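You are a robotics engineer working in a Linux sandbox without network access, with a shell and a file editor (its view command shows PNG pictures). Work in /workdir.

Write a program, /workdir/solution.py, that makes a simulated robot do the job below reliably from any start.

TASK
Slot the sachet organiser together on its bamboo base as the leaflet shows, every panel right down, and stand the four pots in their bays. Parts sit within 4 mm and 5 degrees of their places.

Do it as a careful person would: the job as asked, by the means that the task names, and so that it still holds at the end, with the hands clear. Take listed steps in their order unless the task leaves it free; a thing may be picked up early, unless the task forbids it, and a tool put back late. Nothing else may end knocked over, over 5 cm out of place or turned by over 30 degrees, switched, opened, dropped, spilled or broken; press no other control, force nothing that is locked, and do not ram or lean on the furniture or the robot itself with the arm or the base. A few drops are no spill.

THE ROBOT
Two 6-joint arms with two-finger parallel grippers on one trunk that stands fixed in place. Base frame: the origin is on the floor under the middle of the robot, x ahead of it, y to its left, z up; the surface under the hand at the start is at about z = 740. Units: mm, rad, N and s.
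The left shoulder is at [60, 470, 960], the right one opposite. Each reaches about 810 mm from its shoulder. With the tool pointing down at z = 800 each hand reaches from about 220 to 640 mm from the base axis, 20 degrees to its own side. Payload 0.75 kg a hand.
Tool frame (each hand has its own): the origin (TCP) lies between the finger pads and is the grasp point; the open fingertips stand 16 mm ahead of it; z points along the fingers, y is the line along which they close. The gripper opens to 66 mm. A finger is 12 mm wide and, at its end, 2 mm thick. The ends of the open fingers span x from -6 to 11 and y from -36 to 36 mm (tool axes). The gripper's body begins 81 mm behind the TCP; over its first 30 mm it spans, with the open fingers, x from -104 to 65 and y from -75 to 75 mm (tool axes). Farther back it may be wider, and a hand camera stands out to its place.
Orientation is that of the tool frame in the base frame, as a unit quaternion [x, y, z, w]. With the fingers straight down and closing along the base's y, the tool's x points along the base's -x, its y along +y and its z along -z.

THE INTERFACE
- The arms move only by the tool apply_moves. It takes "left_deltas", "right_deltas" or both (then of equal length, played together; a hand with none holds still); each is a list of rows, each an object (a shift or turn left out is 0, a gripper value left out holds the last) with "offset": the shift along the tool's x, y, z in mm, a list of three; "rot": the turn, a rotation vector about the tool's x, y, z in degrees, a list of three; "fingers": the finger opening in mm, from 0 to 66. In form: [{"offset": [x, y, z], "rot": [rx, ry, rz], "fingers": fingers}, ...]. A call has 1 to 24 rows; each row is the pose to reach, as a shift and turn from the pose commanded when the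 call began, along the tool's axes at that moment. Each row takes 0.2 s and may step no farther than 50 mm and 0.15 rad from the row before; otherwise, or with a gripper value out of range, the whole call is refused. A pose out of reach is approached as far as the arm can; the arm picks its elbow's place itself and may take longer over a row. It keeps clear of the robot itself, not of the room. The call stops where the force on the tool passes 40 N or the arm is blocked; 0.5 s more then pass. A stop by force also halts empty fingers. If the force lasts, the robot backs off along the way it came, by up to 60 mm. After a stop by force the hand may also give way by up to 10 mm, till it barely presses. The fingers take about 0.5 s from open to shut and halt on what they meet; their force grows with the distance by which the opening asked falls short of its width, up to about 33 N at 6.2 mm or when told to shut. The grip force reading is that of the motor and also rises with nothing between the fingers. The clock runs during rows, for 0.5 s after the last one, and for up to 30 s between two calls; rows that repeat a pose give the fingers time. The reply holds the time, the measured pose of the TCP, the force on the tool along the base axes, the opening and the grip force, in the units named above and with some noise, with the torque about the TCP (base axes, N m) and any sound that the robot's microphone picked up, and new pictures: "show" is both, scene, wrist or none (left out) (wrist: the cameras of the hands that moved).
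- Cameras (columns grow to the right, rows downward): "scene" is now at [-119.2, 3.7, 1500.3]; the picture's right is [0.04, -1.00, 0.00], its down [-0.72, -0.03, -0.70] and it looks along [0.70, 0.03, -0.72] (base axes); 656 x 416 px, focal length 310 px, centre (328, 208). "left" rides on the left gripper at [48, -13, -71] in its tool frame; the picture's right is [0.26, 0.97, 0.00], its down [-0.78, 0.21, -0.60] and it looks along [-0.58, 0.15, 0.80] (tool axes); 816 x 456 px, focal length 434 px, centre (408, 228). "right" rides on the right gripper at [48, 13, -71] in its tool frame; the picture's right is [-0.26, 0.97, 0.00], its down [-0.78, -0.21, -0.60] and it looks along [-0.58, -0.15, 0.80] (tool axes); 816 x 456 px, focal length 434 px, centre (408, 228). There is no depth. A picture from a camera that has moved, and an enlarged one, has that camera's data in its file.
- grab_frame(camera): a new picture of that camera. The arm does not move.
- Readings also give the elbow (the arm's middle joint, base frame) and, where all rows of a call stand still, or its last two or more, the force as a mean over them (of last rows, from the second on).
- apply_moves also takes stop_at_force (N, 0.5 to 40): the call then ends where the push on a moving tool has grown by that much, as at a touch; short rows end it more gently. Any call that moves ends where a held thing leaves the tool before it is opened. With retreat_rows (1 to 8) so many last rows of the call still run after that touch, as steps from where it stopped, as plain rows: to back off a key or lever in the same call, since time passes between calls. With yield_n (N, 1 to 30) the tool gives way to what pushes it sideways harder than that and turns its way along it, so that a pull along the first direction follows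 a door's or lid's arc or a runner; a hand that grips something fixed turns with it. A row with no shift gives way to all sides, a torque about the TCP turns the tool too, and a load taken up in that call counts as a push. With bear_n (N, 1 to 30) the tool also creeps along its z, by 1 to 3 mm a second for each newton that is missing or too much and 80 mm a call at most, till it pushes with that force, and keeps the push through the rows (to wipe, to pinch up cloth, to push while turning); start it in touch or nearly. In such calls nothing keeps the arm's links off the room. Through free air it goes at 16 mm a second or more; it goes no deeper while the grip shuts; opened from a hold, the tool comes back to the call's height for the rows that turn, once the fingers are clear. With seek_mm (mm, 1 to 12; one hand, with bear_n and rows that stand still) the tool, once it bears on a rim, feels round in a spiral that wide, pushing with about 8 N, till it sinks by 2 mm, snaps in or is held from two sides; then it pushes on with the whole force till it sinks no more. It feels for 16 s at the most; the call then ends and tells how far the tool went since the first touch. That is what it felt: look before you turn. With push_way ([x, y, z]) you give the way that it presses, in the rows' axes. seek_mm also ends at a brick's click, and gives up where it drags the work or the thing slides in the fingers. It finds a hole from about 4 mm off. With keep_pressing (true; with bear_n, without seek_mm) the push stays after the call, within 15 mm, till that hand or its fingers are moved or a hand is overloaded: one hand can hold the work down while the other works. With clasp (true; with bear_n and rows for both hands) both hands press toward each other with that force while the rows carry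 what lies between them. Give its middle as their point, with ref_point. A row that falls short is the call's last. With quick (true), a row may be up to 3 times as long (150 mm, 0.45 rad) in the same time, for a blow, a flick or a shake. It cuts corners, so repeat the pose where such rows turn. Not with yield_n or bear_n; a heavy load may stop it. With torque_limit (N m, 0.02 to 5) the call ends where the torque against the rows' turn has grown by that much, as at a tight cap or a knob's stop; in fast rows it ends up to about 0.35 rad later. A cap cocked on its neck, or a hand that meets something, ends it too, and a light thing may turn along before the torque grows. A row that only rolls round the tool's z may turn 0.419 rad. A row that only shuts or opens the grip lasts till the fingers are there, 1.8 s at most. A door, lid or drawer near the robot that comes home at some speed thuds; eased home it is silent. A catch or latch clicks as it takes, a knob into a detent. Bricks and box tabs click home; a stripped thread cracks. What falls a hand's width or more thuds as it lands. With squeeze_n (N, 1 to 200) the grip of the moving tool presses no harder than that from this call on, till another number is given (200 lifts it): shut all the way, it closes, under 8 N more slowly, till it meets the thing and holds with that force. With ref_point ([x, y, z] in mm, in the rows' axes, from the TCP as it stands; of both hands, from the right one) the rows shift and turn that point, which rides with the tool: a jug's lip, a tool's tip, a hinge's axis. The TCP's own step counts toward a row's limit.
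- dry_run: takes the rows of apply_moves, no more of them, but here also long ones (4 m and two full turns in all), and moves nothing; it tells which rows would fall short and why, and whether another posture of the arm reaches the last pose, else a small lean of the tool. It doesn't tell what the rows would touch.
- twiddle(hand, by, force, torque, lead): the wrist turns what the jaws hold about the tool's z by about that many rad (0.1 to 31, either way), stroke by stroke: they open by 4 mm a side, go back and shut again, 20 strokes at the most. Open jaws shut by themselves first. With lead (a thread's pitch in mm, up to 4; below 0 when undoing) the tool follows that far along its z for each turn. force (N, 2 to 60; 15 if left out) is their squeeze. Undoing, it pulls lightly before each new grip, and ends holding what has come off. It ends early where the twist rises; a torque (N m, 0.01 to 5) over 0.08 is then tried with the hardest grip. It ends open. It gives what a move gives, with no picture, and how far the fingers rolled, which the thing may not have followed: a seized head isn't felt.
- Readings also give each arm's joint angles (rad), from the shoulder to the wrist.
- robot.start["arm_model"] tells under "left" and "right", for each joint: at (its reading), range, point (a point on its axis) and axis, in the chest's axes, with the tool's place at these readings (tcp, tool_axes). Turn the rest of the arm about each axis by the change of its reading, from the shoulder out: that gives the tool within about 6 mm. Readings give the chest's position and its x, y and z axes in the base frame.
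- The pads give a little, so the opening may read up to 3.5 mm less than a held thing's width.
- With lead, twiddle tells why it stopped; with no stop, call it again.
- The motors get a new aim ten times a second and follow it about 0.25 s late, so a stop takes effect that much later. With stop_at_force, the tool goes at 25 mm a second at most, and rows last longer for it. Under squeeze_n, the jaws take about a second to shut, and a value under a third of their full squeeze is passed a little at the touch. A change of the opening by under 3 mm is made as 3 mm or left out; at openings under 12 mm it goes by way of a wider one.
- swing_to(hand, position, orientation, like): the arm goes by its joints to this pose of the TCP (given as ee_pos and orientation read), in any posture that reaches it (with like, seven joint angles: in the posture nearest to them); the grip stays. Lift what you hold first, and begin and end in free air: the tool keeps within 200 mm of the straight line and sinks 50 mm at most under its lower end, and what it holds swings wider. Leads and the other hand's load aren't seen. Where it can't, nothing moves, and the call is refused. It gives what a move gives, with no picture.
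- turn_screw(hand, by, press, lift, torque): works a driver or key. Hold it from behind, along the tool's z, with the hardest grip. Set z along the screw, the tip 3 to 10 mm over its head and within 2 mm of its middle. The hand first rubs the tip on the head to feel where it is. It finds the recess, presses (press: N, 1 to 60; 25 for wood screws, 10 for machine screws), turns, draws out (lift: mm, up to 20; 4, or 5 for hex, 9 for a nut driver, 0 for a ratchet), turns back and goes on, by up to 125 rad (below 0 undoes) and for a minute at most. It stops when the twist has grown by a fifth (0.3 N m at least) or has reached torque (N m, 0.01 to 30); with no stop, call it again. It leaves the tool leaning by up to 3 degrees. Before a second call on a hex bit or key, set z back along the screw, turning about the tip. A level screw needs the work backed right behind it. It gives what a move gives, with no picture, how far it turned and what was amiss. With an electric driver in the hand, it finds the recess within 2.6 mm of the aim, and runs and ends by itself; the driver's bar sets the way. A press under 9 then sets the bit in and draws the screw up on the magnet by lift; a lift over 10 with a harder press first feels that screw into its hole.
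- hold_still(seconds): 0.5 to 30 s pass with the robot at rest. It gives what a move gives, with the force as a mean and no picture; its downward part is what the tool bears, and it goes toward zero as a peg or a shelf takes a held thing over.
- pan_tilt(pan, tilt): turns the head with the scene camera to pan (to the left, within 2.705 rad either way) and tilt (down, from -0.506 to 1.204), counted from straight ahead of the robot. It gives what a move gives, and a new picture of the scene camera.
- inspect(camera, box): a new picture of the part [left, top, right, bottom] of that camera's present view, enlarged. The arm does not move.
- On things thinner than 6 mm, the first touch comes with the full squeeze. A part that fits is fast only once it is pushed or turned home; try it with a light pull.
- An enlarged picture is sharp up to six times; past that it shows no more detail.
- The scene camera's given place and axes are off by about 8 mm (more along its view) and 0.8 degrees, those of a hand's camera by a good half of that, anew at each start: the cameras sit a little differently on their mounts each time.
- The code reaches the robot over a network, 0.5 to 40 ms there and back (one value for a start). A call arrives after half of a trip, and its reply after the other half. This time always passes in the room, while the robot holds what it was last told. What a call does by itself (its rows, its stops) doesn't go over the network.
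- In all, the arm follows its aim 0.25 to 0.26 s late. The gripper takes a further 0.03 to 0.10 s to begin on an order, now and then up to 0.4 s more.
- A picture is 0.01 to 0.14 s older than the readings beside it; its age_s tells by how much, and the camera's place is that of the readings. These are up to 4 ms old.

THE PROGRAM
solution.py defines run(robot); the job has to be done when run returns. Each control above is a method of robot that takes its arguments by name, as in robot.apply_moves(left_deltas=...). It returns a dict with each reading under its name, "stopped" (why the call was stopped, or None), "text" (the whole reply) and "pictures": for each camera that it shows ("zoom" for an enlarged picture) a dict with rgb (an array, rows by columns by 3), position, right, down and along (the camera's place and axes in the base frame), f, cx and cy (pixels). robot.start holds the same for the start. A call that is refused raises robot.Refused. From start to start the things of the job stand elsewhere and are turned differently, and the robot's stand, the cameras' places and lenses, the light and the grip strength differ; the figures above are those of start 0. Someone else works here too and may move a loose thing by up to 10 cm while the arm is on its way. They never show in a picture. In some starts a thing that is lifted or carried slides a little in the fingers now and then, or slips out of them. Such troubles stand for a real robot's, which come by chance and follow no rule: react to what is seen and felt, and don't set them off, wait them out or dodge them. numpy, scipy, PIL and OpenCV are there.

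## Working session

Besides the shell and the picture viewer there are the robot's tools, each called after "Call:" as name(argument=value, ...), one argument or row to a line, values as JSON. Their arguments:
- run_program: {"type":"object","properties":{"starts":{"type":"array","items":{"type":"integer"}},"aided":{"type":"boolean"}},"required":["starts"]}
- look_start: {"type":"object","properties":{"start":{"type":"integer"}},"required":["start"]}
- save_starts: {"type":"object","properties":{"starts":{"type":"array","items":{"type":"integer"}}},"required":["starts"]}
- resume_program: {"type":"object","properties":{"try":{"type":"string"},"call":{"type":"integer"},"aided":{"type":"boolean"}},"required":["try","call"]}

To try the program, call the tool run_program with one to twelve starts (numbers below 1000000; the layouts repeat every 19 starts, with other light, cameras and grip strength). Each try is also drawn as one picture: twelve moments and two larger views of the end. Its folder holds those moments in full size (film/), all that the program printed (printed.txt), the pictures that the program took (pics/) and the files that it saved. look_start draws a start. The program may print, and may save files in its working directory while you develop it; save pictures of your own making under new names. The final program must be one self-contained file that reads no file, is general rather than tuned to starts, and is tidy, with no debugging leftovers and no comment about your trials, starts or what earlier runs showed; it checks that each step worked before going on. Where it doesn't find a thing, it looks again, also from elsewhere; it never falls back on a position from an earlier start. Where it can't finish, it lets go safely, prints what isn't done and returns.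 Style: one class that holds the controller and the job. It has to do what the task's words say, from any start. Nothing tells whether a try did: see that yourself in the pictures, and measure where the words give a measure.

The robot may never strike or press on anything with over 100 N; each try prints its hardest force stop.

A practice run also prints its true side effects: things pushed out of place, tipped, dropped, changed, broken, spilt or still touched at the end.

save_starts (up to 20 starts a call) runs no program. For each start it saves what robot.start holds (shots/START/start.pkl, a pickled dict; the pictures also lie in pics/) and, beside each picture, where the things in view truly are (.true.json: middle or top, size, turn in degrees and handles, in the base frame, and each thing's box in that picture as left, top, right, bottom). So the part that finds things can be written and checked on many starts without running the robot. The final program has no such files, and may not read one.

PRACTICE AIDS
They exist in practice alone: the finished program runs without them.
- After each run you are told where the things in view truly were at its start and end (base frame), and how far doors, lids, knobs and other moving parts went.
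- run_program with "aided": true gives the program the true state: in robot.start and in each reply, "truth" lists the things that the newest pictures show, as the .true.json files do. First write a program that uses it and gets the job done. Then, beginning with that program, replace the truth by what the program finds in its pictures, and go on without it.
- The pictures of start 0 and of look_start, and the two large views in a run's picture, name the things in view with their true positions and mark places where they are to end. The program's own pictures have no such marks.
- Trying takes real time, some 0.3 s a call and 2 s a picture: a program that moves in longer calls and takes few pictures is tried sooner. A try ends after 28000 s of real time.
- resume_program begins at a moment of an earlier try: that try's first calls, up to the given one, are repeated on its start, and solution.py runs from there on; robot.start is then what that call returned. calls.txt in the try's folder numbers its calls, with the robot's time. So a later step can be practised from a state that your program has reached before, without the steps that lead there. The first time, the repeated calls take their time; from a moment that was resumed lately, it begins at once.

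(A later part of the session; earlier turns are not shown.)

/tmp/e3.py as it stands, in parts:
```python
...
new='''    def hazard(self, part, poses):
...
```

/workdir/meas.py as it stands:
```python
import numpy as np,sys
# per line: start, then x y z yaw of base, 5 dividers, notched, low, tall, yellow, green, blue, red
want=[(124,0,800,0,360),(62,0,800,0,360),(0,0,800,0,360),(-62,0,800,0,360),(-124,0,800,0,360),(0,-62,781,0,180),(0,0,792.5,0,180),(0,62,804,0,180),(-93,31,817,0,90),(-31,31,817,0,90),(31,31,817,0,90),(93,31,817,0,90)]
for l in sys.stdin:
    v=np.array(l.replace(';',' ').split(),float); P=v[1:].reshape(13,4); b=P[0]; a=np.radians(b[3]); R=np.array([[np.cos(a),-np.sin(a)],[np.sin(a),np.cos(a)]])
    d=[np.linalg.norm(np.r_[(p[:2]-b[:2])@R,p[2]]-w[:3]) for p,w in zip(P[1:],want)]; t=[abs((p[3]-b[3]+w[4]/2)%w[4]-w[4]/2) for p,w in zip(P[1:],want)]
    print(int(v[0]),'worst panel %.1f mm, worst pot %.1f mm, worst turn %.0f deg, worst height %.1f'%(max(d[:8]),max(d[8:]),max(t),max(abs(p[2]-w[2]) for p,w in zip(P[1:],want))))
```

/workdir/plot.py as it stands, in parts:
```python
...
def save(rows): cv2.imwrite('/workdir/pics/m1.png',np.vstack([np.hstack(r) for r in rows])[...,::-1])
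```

View /workdir/runs/029_start1004/film.png

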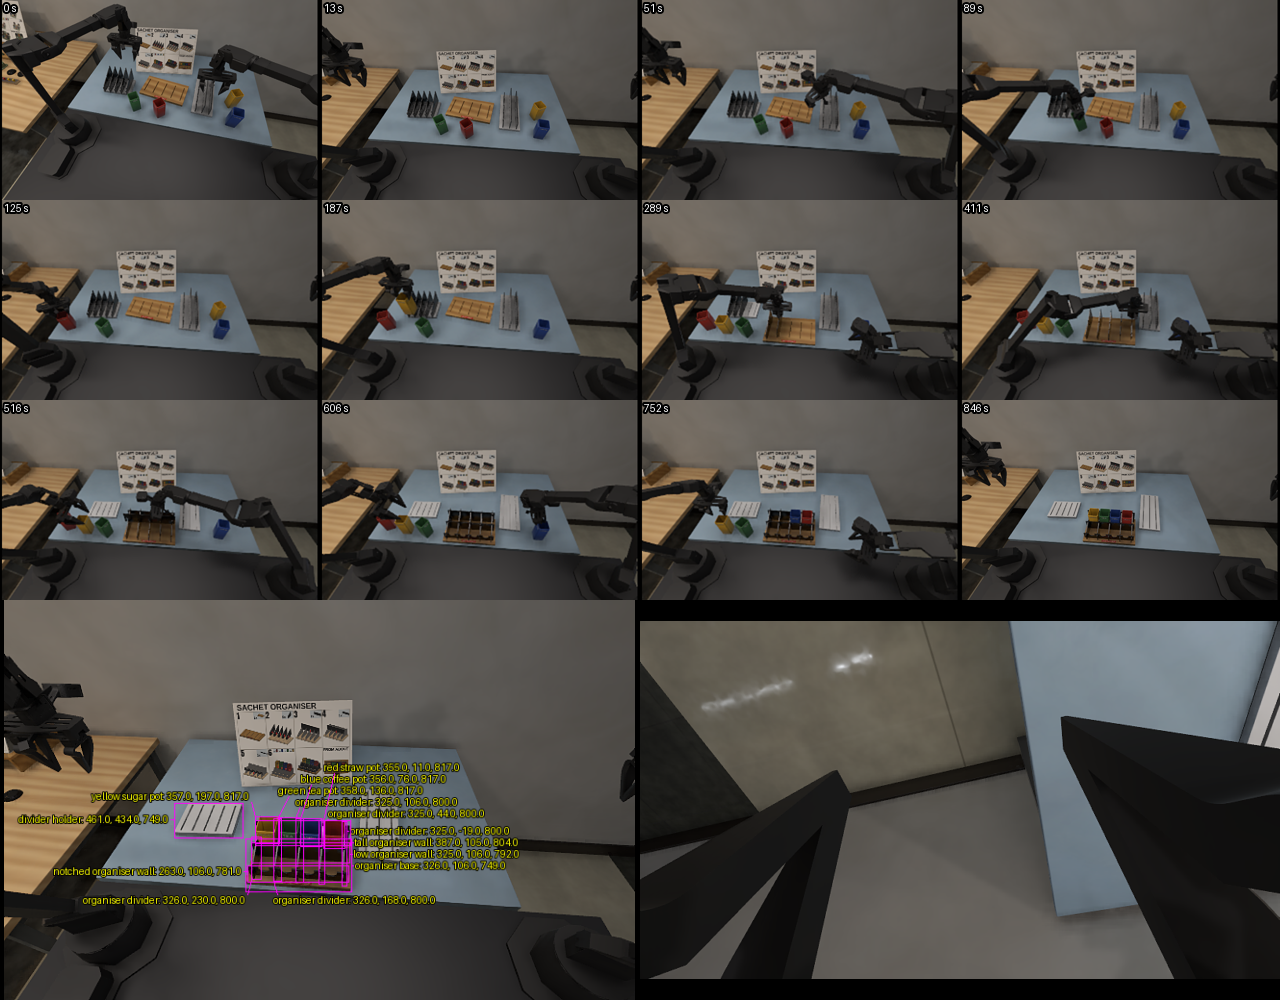

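Call:
run_program(
  starts=[1010,1011,1012,1013,1014,1015,1016,1017,1018,1019],
)

```text
start 1010: the program ran to its end; ended at 801 s after 537 calls; force stops 0; side effects: none; picture: runs/030_start1010/film.png
truly, at the start (base frame, mm): organiser base middle [489.0, 161.0, 749.0], turned -94.0 degrees; organiser divider middle [529.0, 558.0, 800.0], turned -81.0 degrees; organiser divider middle [535.0, 521.0, 800.0], turned -81.0 degrees; organiser divider middle [540.0, 483.0, 800.0], turned -81.0 degrees; organiser divider middle [546.0, 446.0, 800.0], turned -81.0 degrees; organiser divider middle [552.0, 408.0, 800.0], turned -81.0 degrees; notched organiser wall middle [527.0, -68.0, 767.0], turned 6.0 degrees; low organiser wall middle [536.0, -147.0, 778.0], turned 6.0 degrees; tall organiser wall middle [532.0, -108.0, 790.0], turned 6.0 degrees; yellow sugar pot middle [589.0, -250.0, 799.0], turned 24.0 degrees; green tea pot middle [330.0, 157.0, 799.0], turned -162.0 degrees; blue coffee pot middle [456.0, -288.0, 799.0], turned -127.0 degrees; red straw pot middle [326.0, 25.0, 799.0], turned 55.0 degrees; divider holder middle [540.0, 483.0, 749.0], turned -81.0 degrees; wall holder middle [532.0, -108.0, 748.0], turned -84.0 degrees
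truly, at the end (base frame, mm): organiser base middle [375.0, 118.0, 749.0], turned -91.0 degrees; organiser divider middle [373.0, -6.0, 800.0], turned -91.0 degrees; organiser divider middle [374.0, 56.0, 800.0], turned -91.0 degrees; organiser divider middle [375.0, 118.0, 800.0], turned -91.0 degrees; organiser divider middle [376.0, 180.0, 800.0], turned -91.0 degrees; organiser divider middle [377.0, 242.0, 800.0], turned -91.0 degrees; notched organiser wall middle [313.0, 120.0, 781.0], turned 89.0 degrees; low organiser wall middle [375.0, 119.0, 792.0], turned 89.0 degrees; tall organiser wall middle [437.0, 117.0, 804.0], turned 89.0 degrees; yellow sugar pot middle [407.0, 210.0, 817.0], turned -1.0 degrees; green tea pot middle [408.0, 148.0, 817.0], turned 179.0 degrees; blue coffee pot middle [406.0, 88.0, 817.0], turned 179.0 degrees; red straw pot middle [404.0, 24.0, 817.0], turned 0.0 degrees; divider holder middle [540.0, 483.0, 749.0], turned -81.0 degrees
The organiser is together and the pots stand in their bays.

start 1011: the program ran to its end; ended at 723 s after 501 calls; force stops 0; side effects: none; picture: runs/030_start1011/film.png
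truly, at the start (base frame, mm): organiser base middle [492.0, 23.0, 749.0], turned -59.0 degrees; organiser divider middle [439.0, 399.0, 800.0], turned -106.0 degrees; organiser divider middle [428.0, 363.0, 800.0], turned -106.0 degrees; organiser divider middle [418.0, 326.0, 800.0], turned -106.0 degrees; organiser divider middle [407.0, 290.0, 800.0], turned -106.0 degrees; organiser divider middle [396.0, 253.0, 800.0], turned -106.0 degrees; notched organiser wall middle [434.0, -225.0, 767.0], turned -3.0 degrees; low organiser wall middle [429.0, -305.0, 778.0], turned -3.0 degrees; tall organiser wall middle [431.0, -265.0, 790.0], turned -3.0 degrees; yellow sugar pot middle [599.0, -410.0, 799.0], turned 174.0 degrees; green tea pot middle [289.0, 14.0, 799.0], turned -36.0 degrees; blue coffee pot middle [460.0, -481.0, 799.0], turned 16.0 degrees; red straw pot middle [293.0, -120.0, 799.0], turned -162.0 degrees; wall holder middle [431.0, -265.0, 748.0], turned -93.0 degrees; divider holder middle [418.0, 326.0, 749.0], turned -106.0 degrees
truly, at the end (base frame, mm): organiser base middle [356.0, 48.0, 749.0], turned -107.0 degrees; organiser divider middle [319.0, -71.0, 800.0], turned -107.0 degrees; organiser divider middle [337.0, -12.0, 800.0], turned -107.0 degrees; organiser divider middle [355.0, 48.0, 800.0], turned -107.0 degrees; organiser divider middle [374.0, 107.0, 800.0], turned -107.0 degrees; organiser divider middle [392.0, 166.0, 800.0], turned -107.0 degrees; notched organiser wall middle [296.0, 66.0, 781.0], turned 73.0 degrees; low organiser wall middle [356.0, 48.0, 792.0], turned 73.0 degrees; tall organiser wall middle [415.0, 30.0, 804.0], turned 73.0 degrees; yellow sugar pot middle [414.0, 129.0, 817.0], turned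 163.0 degrees; green tea pot middle [395.0, 68.0, 817.0], turned -107.0 degrees; blue coffee pot middle [376.0, 9.0, 817.0], turned 73.0 degrees; red straw pot middle [359.0, -50.0, 817.0], turned -107.0 degrees
The organiser is together and the pots stand in their bays.

start 1012: the program ran to its end; ended at 781 s after 527 calls; force stops 0; side effects: none; picture: runs/030_start1012/film.png
truly, at the start (base frame, mm): organiser base middle [440.0, 86.0, 749.0], turned -86.0 degrees; organiser divider middle [556.0, 454.0, 800.0], turned -115.0 degrees; organiser divider middle [539.0, 420.0, 800.0], turned -115.0 degrees; organiser divider middle [523.0, 385.0, 800.0], turned -115.0 degrees; organiser divider middle [507.0, 351.0, 800.0], turned -115.0 degrees; organiser divider middle [490.0, 317.0, 800.0], turned -115.0 degrees; notched organiser wall middle [405.0, -109.0, 767.0], turned 0.0 degrees; low organiser wall middle [405.0, -189.0, 778.0], turned 0.0 degrees; tall organiser wall middle [405.0, -149.0, 790.0], turned 0.0 degrees; yellow sugar pot middle [600.0, -328.0, 799.0], turned 75.0 degrees; green tea pot middle [351.0, 284.0, 799.0], turned 180.0 degrees; blue coffee pot middle [444.0, -312.0, 799.0], turned 10.0 degrees; red straw pot middle [293.0, 20.0, 799.0], turned 156.0 degrees; wall holder middle [405.0, -149.0, 748.0], turned -90.0 degrees; divider holder middle [523.0, 385.0, 749.0], turned -115.0 degrees; leaflet middle [777.0, 41.0, 873.0], turned -100.0 degrees
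truly, at the end (base frame, mm): organiser base middle [331.0, 99.0, 749.0], turned -89.0 degrees; organiser divider middle [333.0, -25.0, 800.0], turned -89.0 degrees; organiser divider middle [332.0, 37.0, 800.0], turned -89.0 degrees; organiser divider middle [331.0, 99.0, 800.0], turned -89.0 degrees; organiser divider middle [330.0, 161.0, 800.0], turned -89.0 degrees; organiser divider middle [329.0, 223.0, 800.0], turned -89.0 degrees; notched organiser wall middle [269.0, 97.0, 781.0], turned 91.0 degrees; low organiser wall middle [331.0, 98.0, 792.0], turned 91.0 degrees; tall organiser wall middle [393.0, 100.0, 804.0], turned 91.0 degrees; yellow sugar pot middle [360.0, 191.0, 817.0], turned 91.0 degrees; green tea pot middle [361.0, 129.0, 817.0], turned 91.0 degrees; blue coffee pot middle [363.0, 70.0, 817.0], turned 1.0 degrees; red straw pot middle [363.0, 5.0, 817.0], turned 91.0 degrees
The organiser is together and the pots stand in their bays.

start 1013: the program ran to its end; ended at 787 s after 535 calls; force stops 0; side effects: none; picture: runs/030_start1013/film.png
truly, at the start (base frame, mm): organiser base middle [540.0, 119.0, 749.0], turned -76.0 degrees; organiser divider middle [483.0, 489.0, 800.0], turned -93.0 degrees; organiser divider middle [481.0, 451.0, 800.0], turned -93.0 degrees; organiser divider middle [479.0, 413.0, 800.0], turned -93.0 degrees; organiser divider middle [476.0, 375.0, 800.0], turned -93.0 degrees; organiser divider middle [474.0, 337.0, 800.0], turned -93.0 degrees; notched organiser wall middle [530.0, -104.0, 767.0], turned 3.0 degrees; low organiser wall middle [534.0, -184.0, 778.0], turned 3.0 degrees; tall organiser wall middle [532.0, -144.0, 790.0], turned 3.0 degrees; yellow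 sugar pot middle [678.0, -288.0, 799.0], turned -157.0 degrees; green tea pot middle [341.0, 199.0, 799.0], turned -31.0 degrees; blue coffee pot middle [374.0, -352.0, 799.0], turned 113.0 degrees; red straw pot middle [365.0, 4.0, 799.0], turned 166.0 degrees; wall holder middle [532.0, -144.0, 748.0], turned -87.0 degrees; divider holder middle [479.0, 413.0, 749.0], turned -93.0 degrees
truly, at the end (base frame, mm): organiser base middle [377.0, 95.0, 749.0], turned -92.0 degrees; organiser divider middle [372.0, -29.0, 800.0], turned -92.0 degrees; organiser divider middle [375.0, 33.0, 800.0], turned -92.0 degrees; organiser divider middle [377.0, 95.0, 800.0], turned -92.0 degrees; organiser divider middle [379.0, 157.0, 800.0], turned -92.0 degrees; organiser divider middle [381.0, 219.0, 800.0], turned -92.0 degrees; notched organiser wall middle [315.0, 97.0, 781.0], turned 88.0 degrees; low organiser wall middle [377.0, 95.0, 792.0], turned 88.0 degrees; tall organiser wall middle [439.0, 93.0, 804.0], turned 88.0 degrees; yellow sugar pot middle [413.0, 188.0, 817.0], turned 178.0 degrees; green tea pot middle [410.0, 126.0, 817.0], turned -91.0 degrees; blue coffee pot middle [407.0, 64.0, 817.0], turned -92.0 degrees; red straw pot middle [405.0, 1.0, 817.0], turned 178.0 degrees
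The organiser is together and the pots stand in their bays.

start 1014: the program ran to its end; ended at 784 s after 541 calls; force stops 0; side effects: none; picture: runs/030_start1014/film.png
truly, at the start (base frame, mm): organiser base middle [534.0, 176.0, 749.0], turned -84.0 degrees; organiser divider middle [515.0, 539.0, 800.0], turned -94.0 degrees; organiser divider middle [512.0, 501.0, 800.0], turned -94.0 degrees; organiser divider middle [510.0, 463.0, 800.0], turned -94.0 degrees; organiser divider middle [507.0, 425.0, 800.0], turned -94.0 degrees; organiser divider middle [505.0, 388.0, 800.0], turned -94.0 degrees; notched organiser wall middle [552.0, -37.0, 767.0], turned 0.0 degrees; low organiser wall middle [553.0, -117.0, 778.0], turned 0.0 degrees; tall organiser wall middle [552.0, -77.0, 790.0], turned 0.0 degrees; yellow sugar pot middle [640.0, -234.0, 799.0], turned -156.0 degrees; green tea pot middle [363.0, 265.0, 799.0], turned -63.0 degrees; blue coffee pot middle [464.0, -226.0, 799.0], turned -90.0 degrees; red straw pot middle [366.0, 170.0, 799.0], turned -42.0 degrees; wall holder middle [552.0, -77.0, 748.0], turned -90.0 degrees; divider holder middle [510.0, 463.0, 749.0], turned -94.0 degrees
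truly, at the end (base frame, mm): organiser base middle [385.0, 156.0, 749.0], turned -92.0 degrees; organiser divider middle [383.0, 32.0, 800.0], turned -92.0 degrees; organiser divider middle [384.0, 94.0, 800.0], turned -92.0 degrees; organiser divider middle [386.0, 156.0, 800.0], turned -92.0 degrees; organiser divider middle [387.0, 218.0, 800.0], turned -92.0 degrees; organiser divider middle [389.0, 280.0, 800.0], turned -92.0 degrees; notched organiser wall middle [324.0, 158.0, 781.0], turned 89.0 degrees; low organiser wall middle [385.0, 156.0, 793.0], turned 89.0 degrees; tall organiser wall middle [448.0, 154.0, 804.0], turned 89.0 degrees; yellow sugar pot middle [421.0, 247.0, 817.0], turned -91.0 degrees; green tea pot middle [419.0, 186.0, 817.0], turned -91.0 degrees; blue coffee pot middle [417.0, 124.0, 817.0], turned -91.0 degrees; red straw pot middle [416.0, 62.0, 817.0], turned -91.0 degrees; divider holder middle [510.0, 463.0, 749.0], turned -94.0 degrees
The organiser is together and the pots stand in their bays.

start 1015: the program ran to its end; ended at 854 s after 579 calls; force stops 0; side effects: none; picture: runs/030_start1015/film.png
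truly, at the start (base frame, mm): organiser base middle [535.0, 119.0, 749.0], turned -85.0 degrees; organiser divider middle [587.0, 480.0, 800.0], turned -77.0 degrees; organiser divider middle [596.0, 443.0, 800.0], turned -77.0 degrees; organiser divider middle [605.0, 406.0, 800.0], turned -77.0 degrees; organiser divider middle [613.0, 369.0, 800.0], turned -77.0 degrees; organiser divider middle [622.0, 332.0, 800.0], turned -77.0 degrees; notched organiser wall middle [567.0, -106.0, 767.0], turned 7.0 degrees; low organiser wall middle [576.0, -186.0, 778.0], turned 7.0 degrees; tall organiser wall middle [571.0, -146.0, 790.0], turned 7.0 degrees; yellow sugar pot middle [652.0, -320.0, 799.0], turned -26.0 degrees; green tea pot middle [378.0, 150.0, 799.0], turned -50.0 degrees; blue coffee pot middle [409.0, -320.0, 799.0], turned -51.0 degrees; red straw pot middle [370.0, -9.0, 799.0], turned -19.0 degrees; wall holder middle [571.0, -146.0, 748.0], turned -83.0 degrees
truly, at the end (base frame, mm): organiser base middle [426.0, 82.0, 749.0], turned -88.0 degrees; organiser divider middle [429.0, -42.0, 800.0], turned -88.0 degrees; organiser divider middle [428.0, 20.0, 800.0], turned -88.0 degrees; organiser divider middle [426.0, 82.0, 800.0], turned -88.0 degrees; organiser divider middle [424.0, 144.0, 800.0], turned -88.0 degrees; organiser divider middle [423.0, 206.0, 800.0], turned -88.0 degrees; notched organiser wall middle [364.0, 80.0, 781.0], turned 91.0 degrees; low organiser wall middle [426.0, 82.0, 792.0], turned 92.0 degrees; tall organiser wall middle [488.0, 84.0, 804.0], turned 92.0 degrees; yellow sugar pot middle [456.0, 175.0, 817.0], turned 2.0 degrees; green tea pot middle [456.0, 114.0, 817.0], turned -88.0 degrees; blue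 coffee pot middle [458.0, 53.0, 817.0], turned 2.0 degrees; red straw pot middle [460.0, -9.0, 817.0], turned 91.0 degrees
Mishap: the right arm was stopped: stopped in row 9 (right hand): the held thing left the tool; the commanded pose is now the measured one.
The organiser is together and the pots stand in their bays.

start 1016: the program ran to its end; ended at 814 s after 541 calls; force stops 0; side effects: none; picture: runs/030_start1016/film.png
truly, at the start (base frame, mm): organiser base middle [551.0, 105.0, 749.0], turned -86.0 degrees; organiser divider middle [632.0, 475.0, 800.0], turned -109.0 degrees; organiser divider middle [619.0, 439.0, 800.0], turned -109.0 degrees; organiser divider middle [607.0, 403.0, 800.0], turned -109.0 degrees; organiser divider middle [595.0, 367.0, 800.0], turned -109.0 degrees; organiser divider middle [583.0, 331.0, 800.0], turned -109.0 degrees; notched organiser wall middle [491.0, -116.0, 767.0], turned 11.0 degrees; low organiser wall middle [506.0, -194.0, 778.0], turned 11.0 degrees; tall organiser wall middle [498.0, -155.0, 790.0], turned 11.0 degrees; yellow sugar pot middle [589.0, -305.0, 799.0], turned 105.0 degrees; green tea pot middle [358.0, 148.0, 799.0], turned 42.0 degrees; blue coffee pot middle [447.0, -334.0, 799.0], turned -25.0 degrees; red straw pot middle [394.0, -7.0, 799.0], turned -108.0 degrees; divider holder middle [607.0, 403.0, 749.0], turned -109.0 degrees; wall holder middle [498.0, -155.0, 748.0], turned -79.0 degrees
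truly, at the end (base frame, mm): organiser base middle [392.0, 89.0, 749.0], turned -97.0 degrees; organiser divider middle [377.0, -34.0, 800.0], turned -97.0 degrees; organiser divider middle [384.0, 28.0, 800.0], turned -97.0 degrees; organiser divider middle [392.0, 89.0, 800.0], turned -97.0 degrees; organiser divider middle [399.0, 151.0, 800.0], turned -97.0 degrees; organiser divider middle [406.0, 212.0, 800.0], turned -97.0 degrees; notched organiser wall middle [330.0, 96.0, 781.0], turned 83.0 degrees; low organiser wall middle [391.0, 90.0, 792.0], turned 83.0 degrees; tall organiser wall middle [453.0, 82.0, 804.0], turned 83.0 degrees; yellow sugar pot middle [433.0, 177.0, 817.0], turned 83.0 degrees; green tea pot middle [426.0, 115.0, 817.0], turned -7.0 degrees; blue coffee pot middle [420.0, 56.0, 817.0], turned 174.0 degrees; red straw pot middle [411.0, -6.0, 817.0], turned -96.0 degrees
The organiser is together and the pots stand in their bays.

start 1017: the program ran to its end; ended at 705 s after 493 calls; force stops 0; side effects: none; picture: runs/030_start1017/film.png
truly, at the start (base frame, mm): organiser base middle [476.0, 48.0, 749.0], turned -91.0 degrees; organiser divider middle [553.0, 447.0, 800.0], turned -98.0 degrees; organiser divider middle [548.0, 410.0, 800.0], turned -98.0 degrees; organiser divider middle [543.0, 372.0, 800.0], turned -98.0 degrees; organiser divider middle [538.0, 335.0, 800.0], turned -98.0 degrees; organiser divider middle [532.0, 297.0, 800.0], turned -98.0 degrees; notched organiser wall middle [420.0, -173.0, 767.0], turned -7.0 degrees; low organiser wall middle [411.0, -253.0, 778.0], turned -7.0 degrees; tall organiser wall middle [415.0, -213.0, 790.0], turned -7.0 degrees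; yellow sugar pot middle [523.0, -392.0, 799.0], turned 94.0 degrees; green tea pot middle [332.0, 156.0, 799.0], turned 102.0 degrees; blue coffee pot middle [371.0, -411.0, 799.0], turned 129.0 degrees; red straw pot middle [326.0, -59.0, 799.0], turned -35.0 degrees; wall holder middle [415.0, -213.0, 748.0], turned -97.0 degrees; divider holder middle [543.0, 372.0, 749.0], turned -98.0 degrees; leaflet middle [727.0, 14.0, 873.0], turned -102.0 degrees
truly, at the end (base frame, mm): organiser base middle [359.0, 72.0, 749.0], turned -103.0 degrees; organiser divider middle [331.0, -49.0, 800.0], turned -103.0 degrees; organiser divider middle [345.0, 11.0, 800.0], turned -103.0 degrees; organiser divider middle [358.0, 71.0, 800.0], turned -103.0 degrees; organiser divider middle [372.0, 132.0, 800.0], turned -103.0 degrees; organiser divider middle [386.0, 192.0, 800.0], turned -103.0 degrees; notched organiser wall middle [297.0, 85.0, 781.0], turned 77.0 degrees; low organiser wall middle [358.0, 71.0, 792.0], turned 77.0 degrees; tall organiser wall middle [419.0, 57.0, 804.0], turned 77.0 degrees; yellow sugar pot middle [408.0, 156.0, 817.0], turned 77.0 degrees; green tea pot middle [396.0, 95.0, 817.0], turned 78.0 degrees; blue coffee pot middle [382.0, 34.0, 817.0], turned 167.0 degrees; red straw pot middle [367.0, -26.0, 817.0], turned -13.0 degrees
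The organiser is together and the pots stand in their bays.

start 1018: the program ran to its end; ended at 820 s after 556 calls; force stops 0; side effects: none; picture: runs/030_start1018/film.png
truly, at the start (base frame, mm): organiser base middle [489.0, 7.0, 749.0], turned -83.0 degrees; organiser divider middle [373.0, 364.0, 800.0], turned -88.0 degrees; organiser divider middle [375.0, 326.0, 800.0], turned -88.0 degrees; organiser divider middle [376.0, 288.0, 800.0], turned -88.0 degrees; organiser divider middle [377.0, 250.0, 800.0], turned -88.0 degrees; organiser divider middle [379.0, 212.0, 800.0], turned -88.0 degrees; notched organiser wall middle [411.0, -195.0, 767.0], turned -2.0 degrees; low organiser wall middle [409.0, -275.0, 778.0], turned -2.0 degrees; tall organiser wall middle [410.0, -235.0, 790.0], turned -2.0 degrees; yellow sugar pot middle [629.0, -401.0, 799.0], turned -81.0 degrees; green tea pot middle [320.0, 69.0, 799.0], turned 175.0 degrees; blue coffee pot middle [514.0, -430.0, 799.0], turned -171.0 degrees; red straw pot middle [303.0, -117.0, 799.0], turned 157.0 degrees; wall holder middle [410.0, -235.0, 748.0], turned -92.0 degrees; divider holder middle [376.0, 288.0, 749.0], turned -88.0 degrees
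truly, at the end (base frame, mm): organiser base middle [339.0, 22.0, 749.0], turned -95.0 degrees; organiser divider middle [329.0, -102.0, 800.0], turned -95.0 degrees; organiser divider middle [334.0, -40.0, 800.0], turned -95.0 degrees; organiser divider middle [339.0, 22.0, 800.0], turned -95.0 degrees; organiser divider middle [344.0, 83.0, 800.0], turned -95.0 degrees; organiser divider middle [349.0, 145.0, 800.0], turned -95.0 degrees; notched organiser wall middle [277.0, 27.0, 781.0], turned 85.0 degrees; low organiser wall middle [339.0, 22.0, 792.0], turned 86.0 degrees; tall organiser wall middle [401.0, 17.0, 804.0], turned 86.0 degrees; yellow sugar pot middle [377.0, 113.0, 817.0], turned 86.0 degrees; green tea pot middle [373.0, 50.0, 817.0], turned 176.0 degrees; blue coffee pot middle [368.0, -12.0, 817.0], turned -95.0 degrees; red straw pot middle [362.0, -75.0, 817.0], turned 175.0 degrees
Mishap: the right arm was stopped: stopped in row 9 (right hand): the held thing left the tool; the commanded pose is now the measured one.
The organiser is together and the pots stand in their bays.

start 1019: the program ran to its end; ended at 751 s after 520 calls; force stops 0; side effects: none; picture: runs/030_start1019/film.png
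truly, at the start (base frame, mm): organiser base middle [528.0, 47.0, 749.0], turned -78.0 degrees; organiser divider middle [541.0, 407.0, 800.0], turned -108.0 degrees; organiser divider middle [529.0, 371.0, 800.0], turned -108.0 degrees; organiser divider middle [517.0, 335.0, 800.0], turned -108.0 degrees; organiser divider middle [505.0, 299.0, 800.0], turned -108.0 degrees; organiser divider middle [493.0, 263.0, 800.0], turned -108.0 degrees; notched organiser wall middle [485.0, -155.0, 767.0], turned 0.0 degrees; low organiser wall middle [485.0, -235.0, 778.0], turned 0.0 degrees; tall organiser wall middle [485.0, -195.0, 790.0], turned 0.0 degrees; yellow sugar pot middle [498.0, -317.0, 799.0], turned 19.0 degrees; green tea pot middle [349.0, 191.0, 799.0], turned -43.0 degrees; blue coffee pot middle [360.0, -317.0, 799.0], turned 158.0 degrees; red straw pot middle [341.0, -1.0, 799.0], turned -110.0 degrees; wall holder middle [485.0, -195.0, 748.0], turned -90.0 degrees; divider holder middle [517.0, 335.0, 749.0], turned -108.0 degrees
truly, at the end (base frame, mm): organiser base middle [404.0, 65.0, 749.0], turned -105.0 degrees; organiser divider middle [370.0, -55.0, 800.0], turned -105.0 degrees; organiser divider middle [387.0, 5.0, 800.0], turned -105.0 degrees; organiser divider middle [403.0, 65.0, 800.0], turned -105.0 degrees; organiser divider middle [420.0, 125.0, 800.0], turned -105.0 degrees; organiser divider middle [436.0, 185.0, 800.0], turned -105.0 degrees; notched organiser wall middle [343.0, 81.0, 781.0], turned 75.0 degrees; low organiser wall middle [403.0, 65.0, 793.0], turned 75.0 degrees; tall organiser wall middle [463.0, 49.0, 804.0], turned 75.0 degrees; yellow sugar pot middle [458.0, 147.0, 817.0], turned -15.0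 degrees; green tea pot middle [440.0, 86.0, 817.0], turned -105.0 degrees; blue coffee pot middle [426.0, 27.0, 817.0], turned -106.0 degrees; red straw pot middle [408.0, -33.0, 817.0], turned -105.0 degrees
The organiser is together and the pots stand in their bays.
```

```bash
cd /workdir; python3 meas.py <<'E'
1010 375 118 749 -91;373 -6 800 -91;374 56 800 -91;375 118 800 -91;376 180 800 -91;377 242 800 -91;313 120 781 89;375 119 792 89;437 117 804 89;407 210 817 -1;408 148 817 179;406 88 817 179;404 24 817 0
1011 356 48 749 -107;319 -71 800 -107;337 -12 800 -107;355 48 800 -107;374 107 800 -107;392 166 800 -107;296 66 781 73;356 48 792 73;415 30 804 73;414 129 817 163;395 68 817 -107;376 9 817 73;359 -50 817 -107
1012 331 99 749 -89;333 -25 800 -89;332 37 800 -89;331 99 800 -89;330 161 800 -89;329 223 800 -89;269 97 781 91;331 98 792 91;393 100 804 91;360 191 817 91;361 129 817 91;363 70 817 1;363 5 817 91
1013 377 95 749 -92;372 -29 800 -92;375 33 800 -92;377 95 800 -92;379 157 800 -92;381 219 800 -92;315 97 781 88;377 95 792 88;439 93 804 88;413 188 817 178;410 126 817 -91;407 64 817 -92;405 1 817 178
1014 385 156 749 -92;383 32 800 -92;384 94 800 -92;386 156 800 -92;387 218 800 -92;389 280 800 -92;324 158 781 89;385 156 793 89;448 154 804 89;421 247 817 -91;419 186 817 -91;417 124 817 -91;416 62 817 -91
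1015 426 82 749 -88;429 -42 800 -88;428 20 800 -88;426 82 800 -88;424 144 800 -88;423 206 800 -88;364 80 781 91;426 82 792 92;488 84 804 92;456 175 817 2;456 114 817 -88;458 53 817 2;460 -9 817 91
1016 392 89 749 -97;377 -34 800 -97;384 28 800 -97;392 89 800 -97;399 151 800 -97;406 212 800 -97;330 96 781 83;391 90 792 83;453 82 804 83;433 177 817 83;426 115 817 -7;420 56 817 174;411 -6 817 -96
1017 359 72 749 -103;331 -49 800 -103;345 11 800 -103;358 71 800 -103;372 132 800 -103;386 192 800 -103;297 85 781 77;358 71 792 77;419 57 804 77;408 156 817 77;396 95 817 78;382 34 817 167;367 -26 817 -13
1018 339 22 749 -95;329 -102 800 -95;334 -40 800 -95;339 22 800 -95;344 83 800 -95;349 145 800 -95;277 27 781 85;339 22 792 86;401 17 804 86;377 113 817 86;373 50 817 176;368 -12 817 -95;362 -75 817 175
1019 404 65 749 -105;370 -55 800 -105;387 5 800 -105;403 65 800 -105;420 125 800 -105;436 185 800 -105;343 81 781 75;403 65 793 75;463 49 804 75;458 147 817 -15;440 86 817 -105;426 27 817 -106;408 -33 817 -105
E
cmp solution.py /tmp/final_029.py && cmp solution.py runs/030_start1019/solution.py && echo same file; grep -c Mishap runs/029*/printed.txt runs/030*/printed.txt | grep -v ":0"
python3 - <<'E'
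import glob
from PIL import Image
fs=[sorted(glob.glob(d+'/film/*.png'))[-1] for d in sorted(glob.glob('runs/029_*')+glob.glob('runs/030_*'))]
im=[Image.open(f).convert('RGB') for f in fs]; w,h=im[0].size; print(w,h,len(im))
W,H=400,280; o=Image.new('RGB',(5*W,4*H))
for k,i in enumerate(im): o.paste(i.crop((int(w*.2),int(h*.2),int(w*.8),int(h*.86))).resize((W,H),Image.LANCZOS),(k%5*W,k//5*H))
o.save('/tmp/ends.png')
E
```

```text
1010 worst panel 1.1 mm, worst pot 1.6 mm, worst turn 1 deg, worst height 0.5
1011 worst panel 1.1 mm, worst pot 1.6 mm, worst turn 0 deg, worst height 0.5
1012 worst panel 1.1 mm, worst pot 1.7 mm, worst turn 0 deg, worst height 0.5
1013 worst panel 0.7 mm, worst pot 2.1 mm, worst turn 1 deg, worst height 0.5
1014 worst panel 2.3 mm, worst pot 3.3 mm, worst turn 1 deg, worst height 0.5
1015 worst panel 1.3 mm, worst pot 2.5 mm, worst turn 1 deg, worst height 0.5
1016 worst panel 1.5 mm, worst pot 1.8 mm, worst turn 1 deg, worst height 0.5
1017 worst panel 1.8 mm, worst pot 2.2 mm, worst turn 1 deg, worst height 0.5
1018 worst panel 1.0 mm, worst pot 1.7 mm, worst turn 1 deg, worst height 0.5
1019 worst panel 1.9 mm, worst pot 2.2 mm, worst turn 1 deg, worst height 0.5
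same file
runs/029_start1004/printed.txt:1
runs/029_start1005/printed.txt:1
runs/029_start1009/printed.txt:1
runs/030_start1015/printed.txt:1
runs/030_start1018/printed.txt:1
640 400 20
```

View /tmp/ends.png

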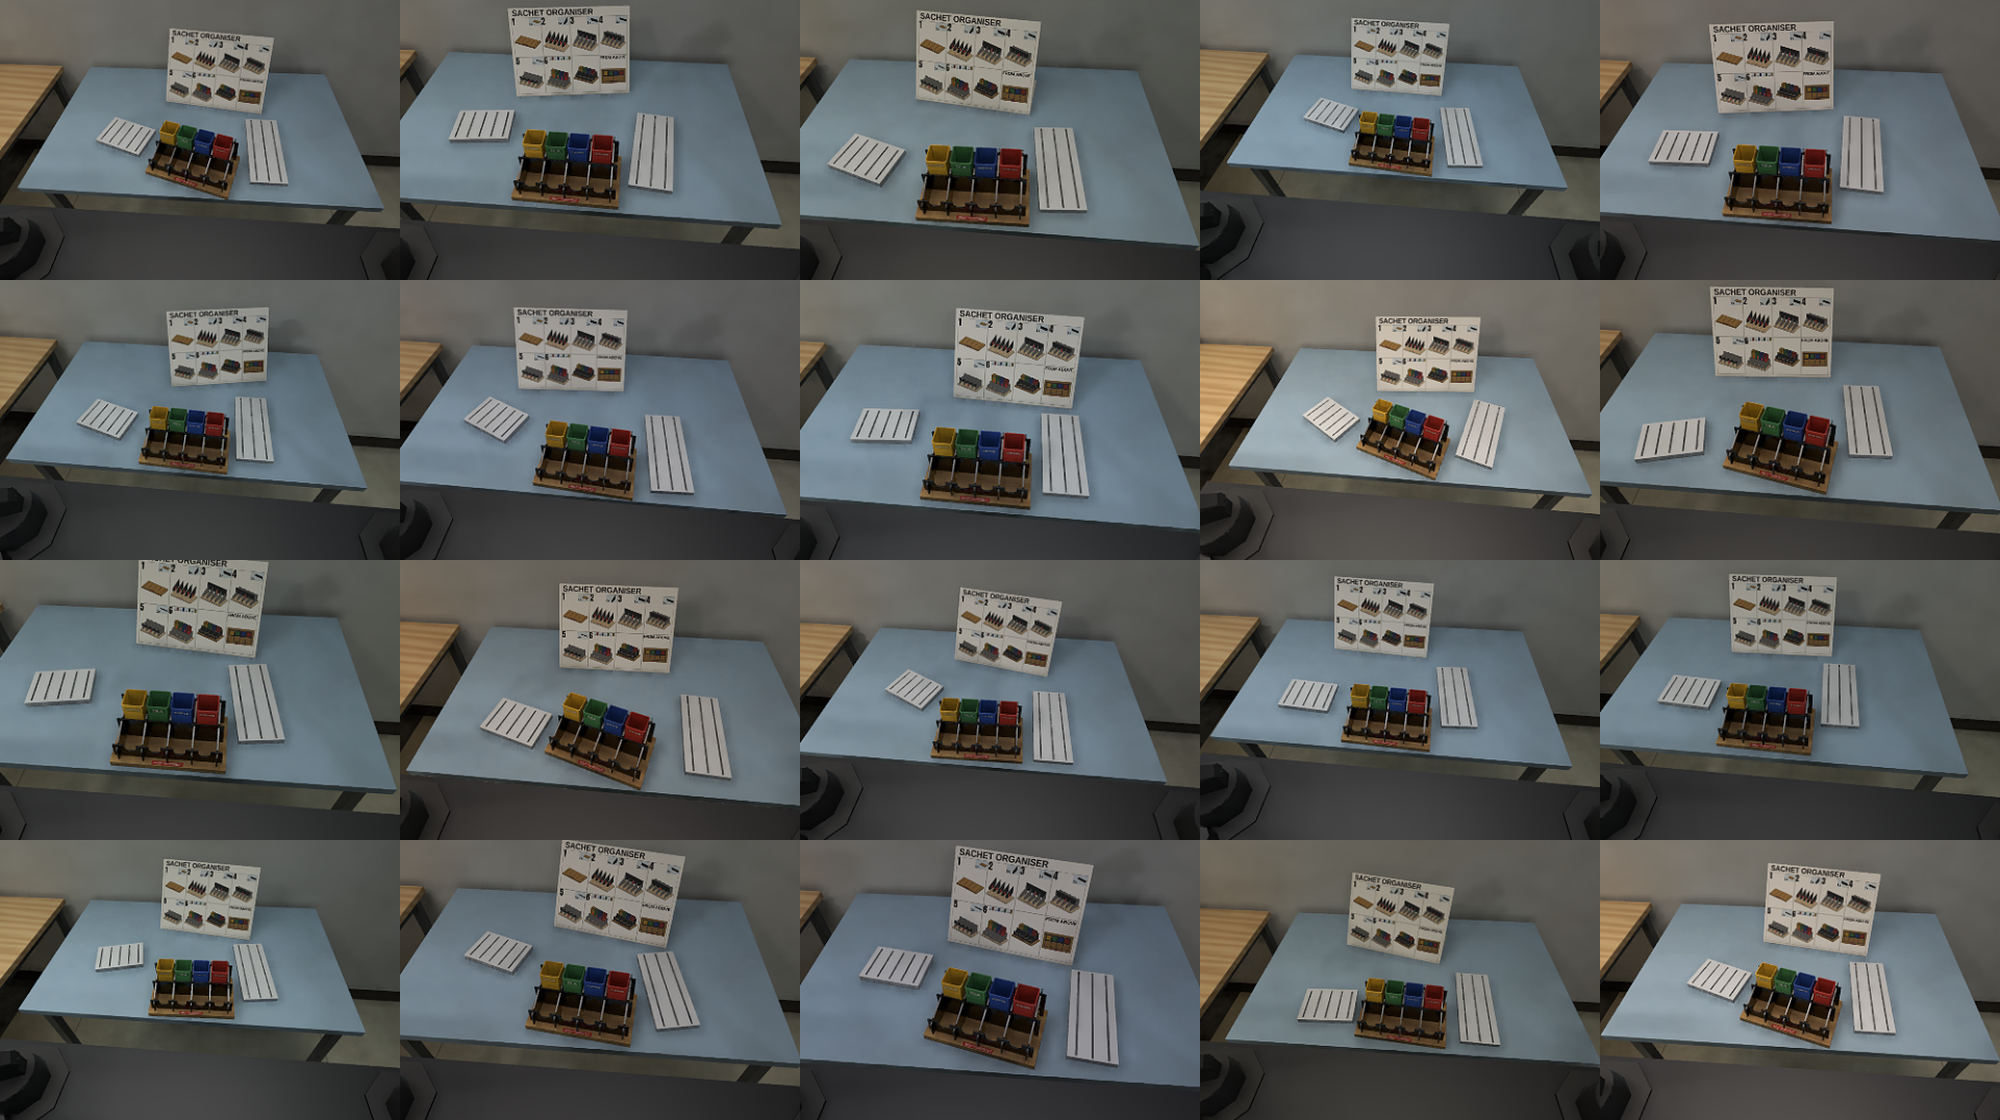

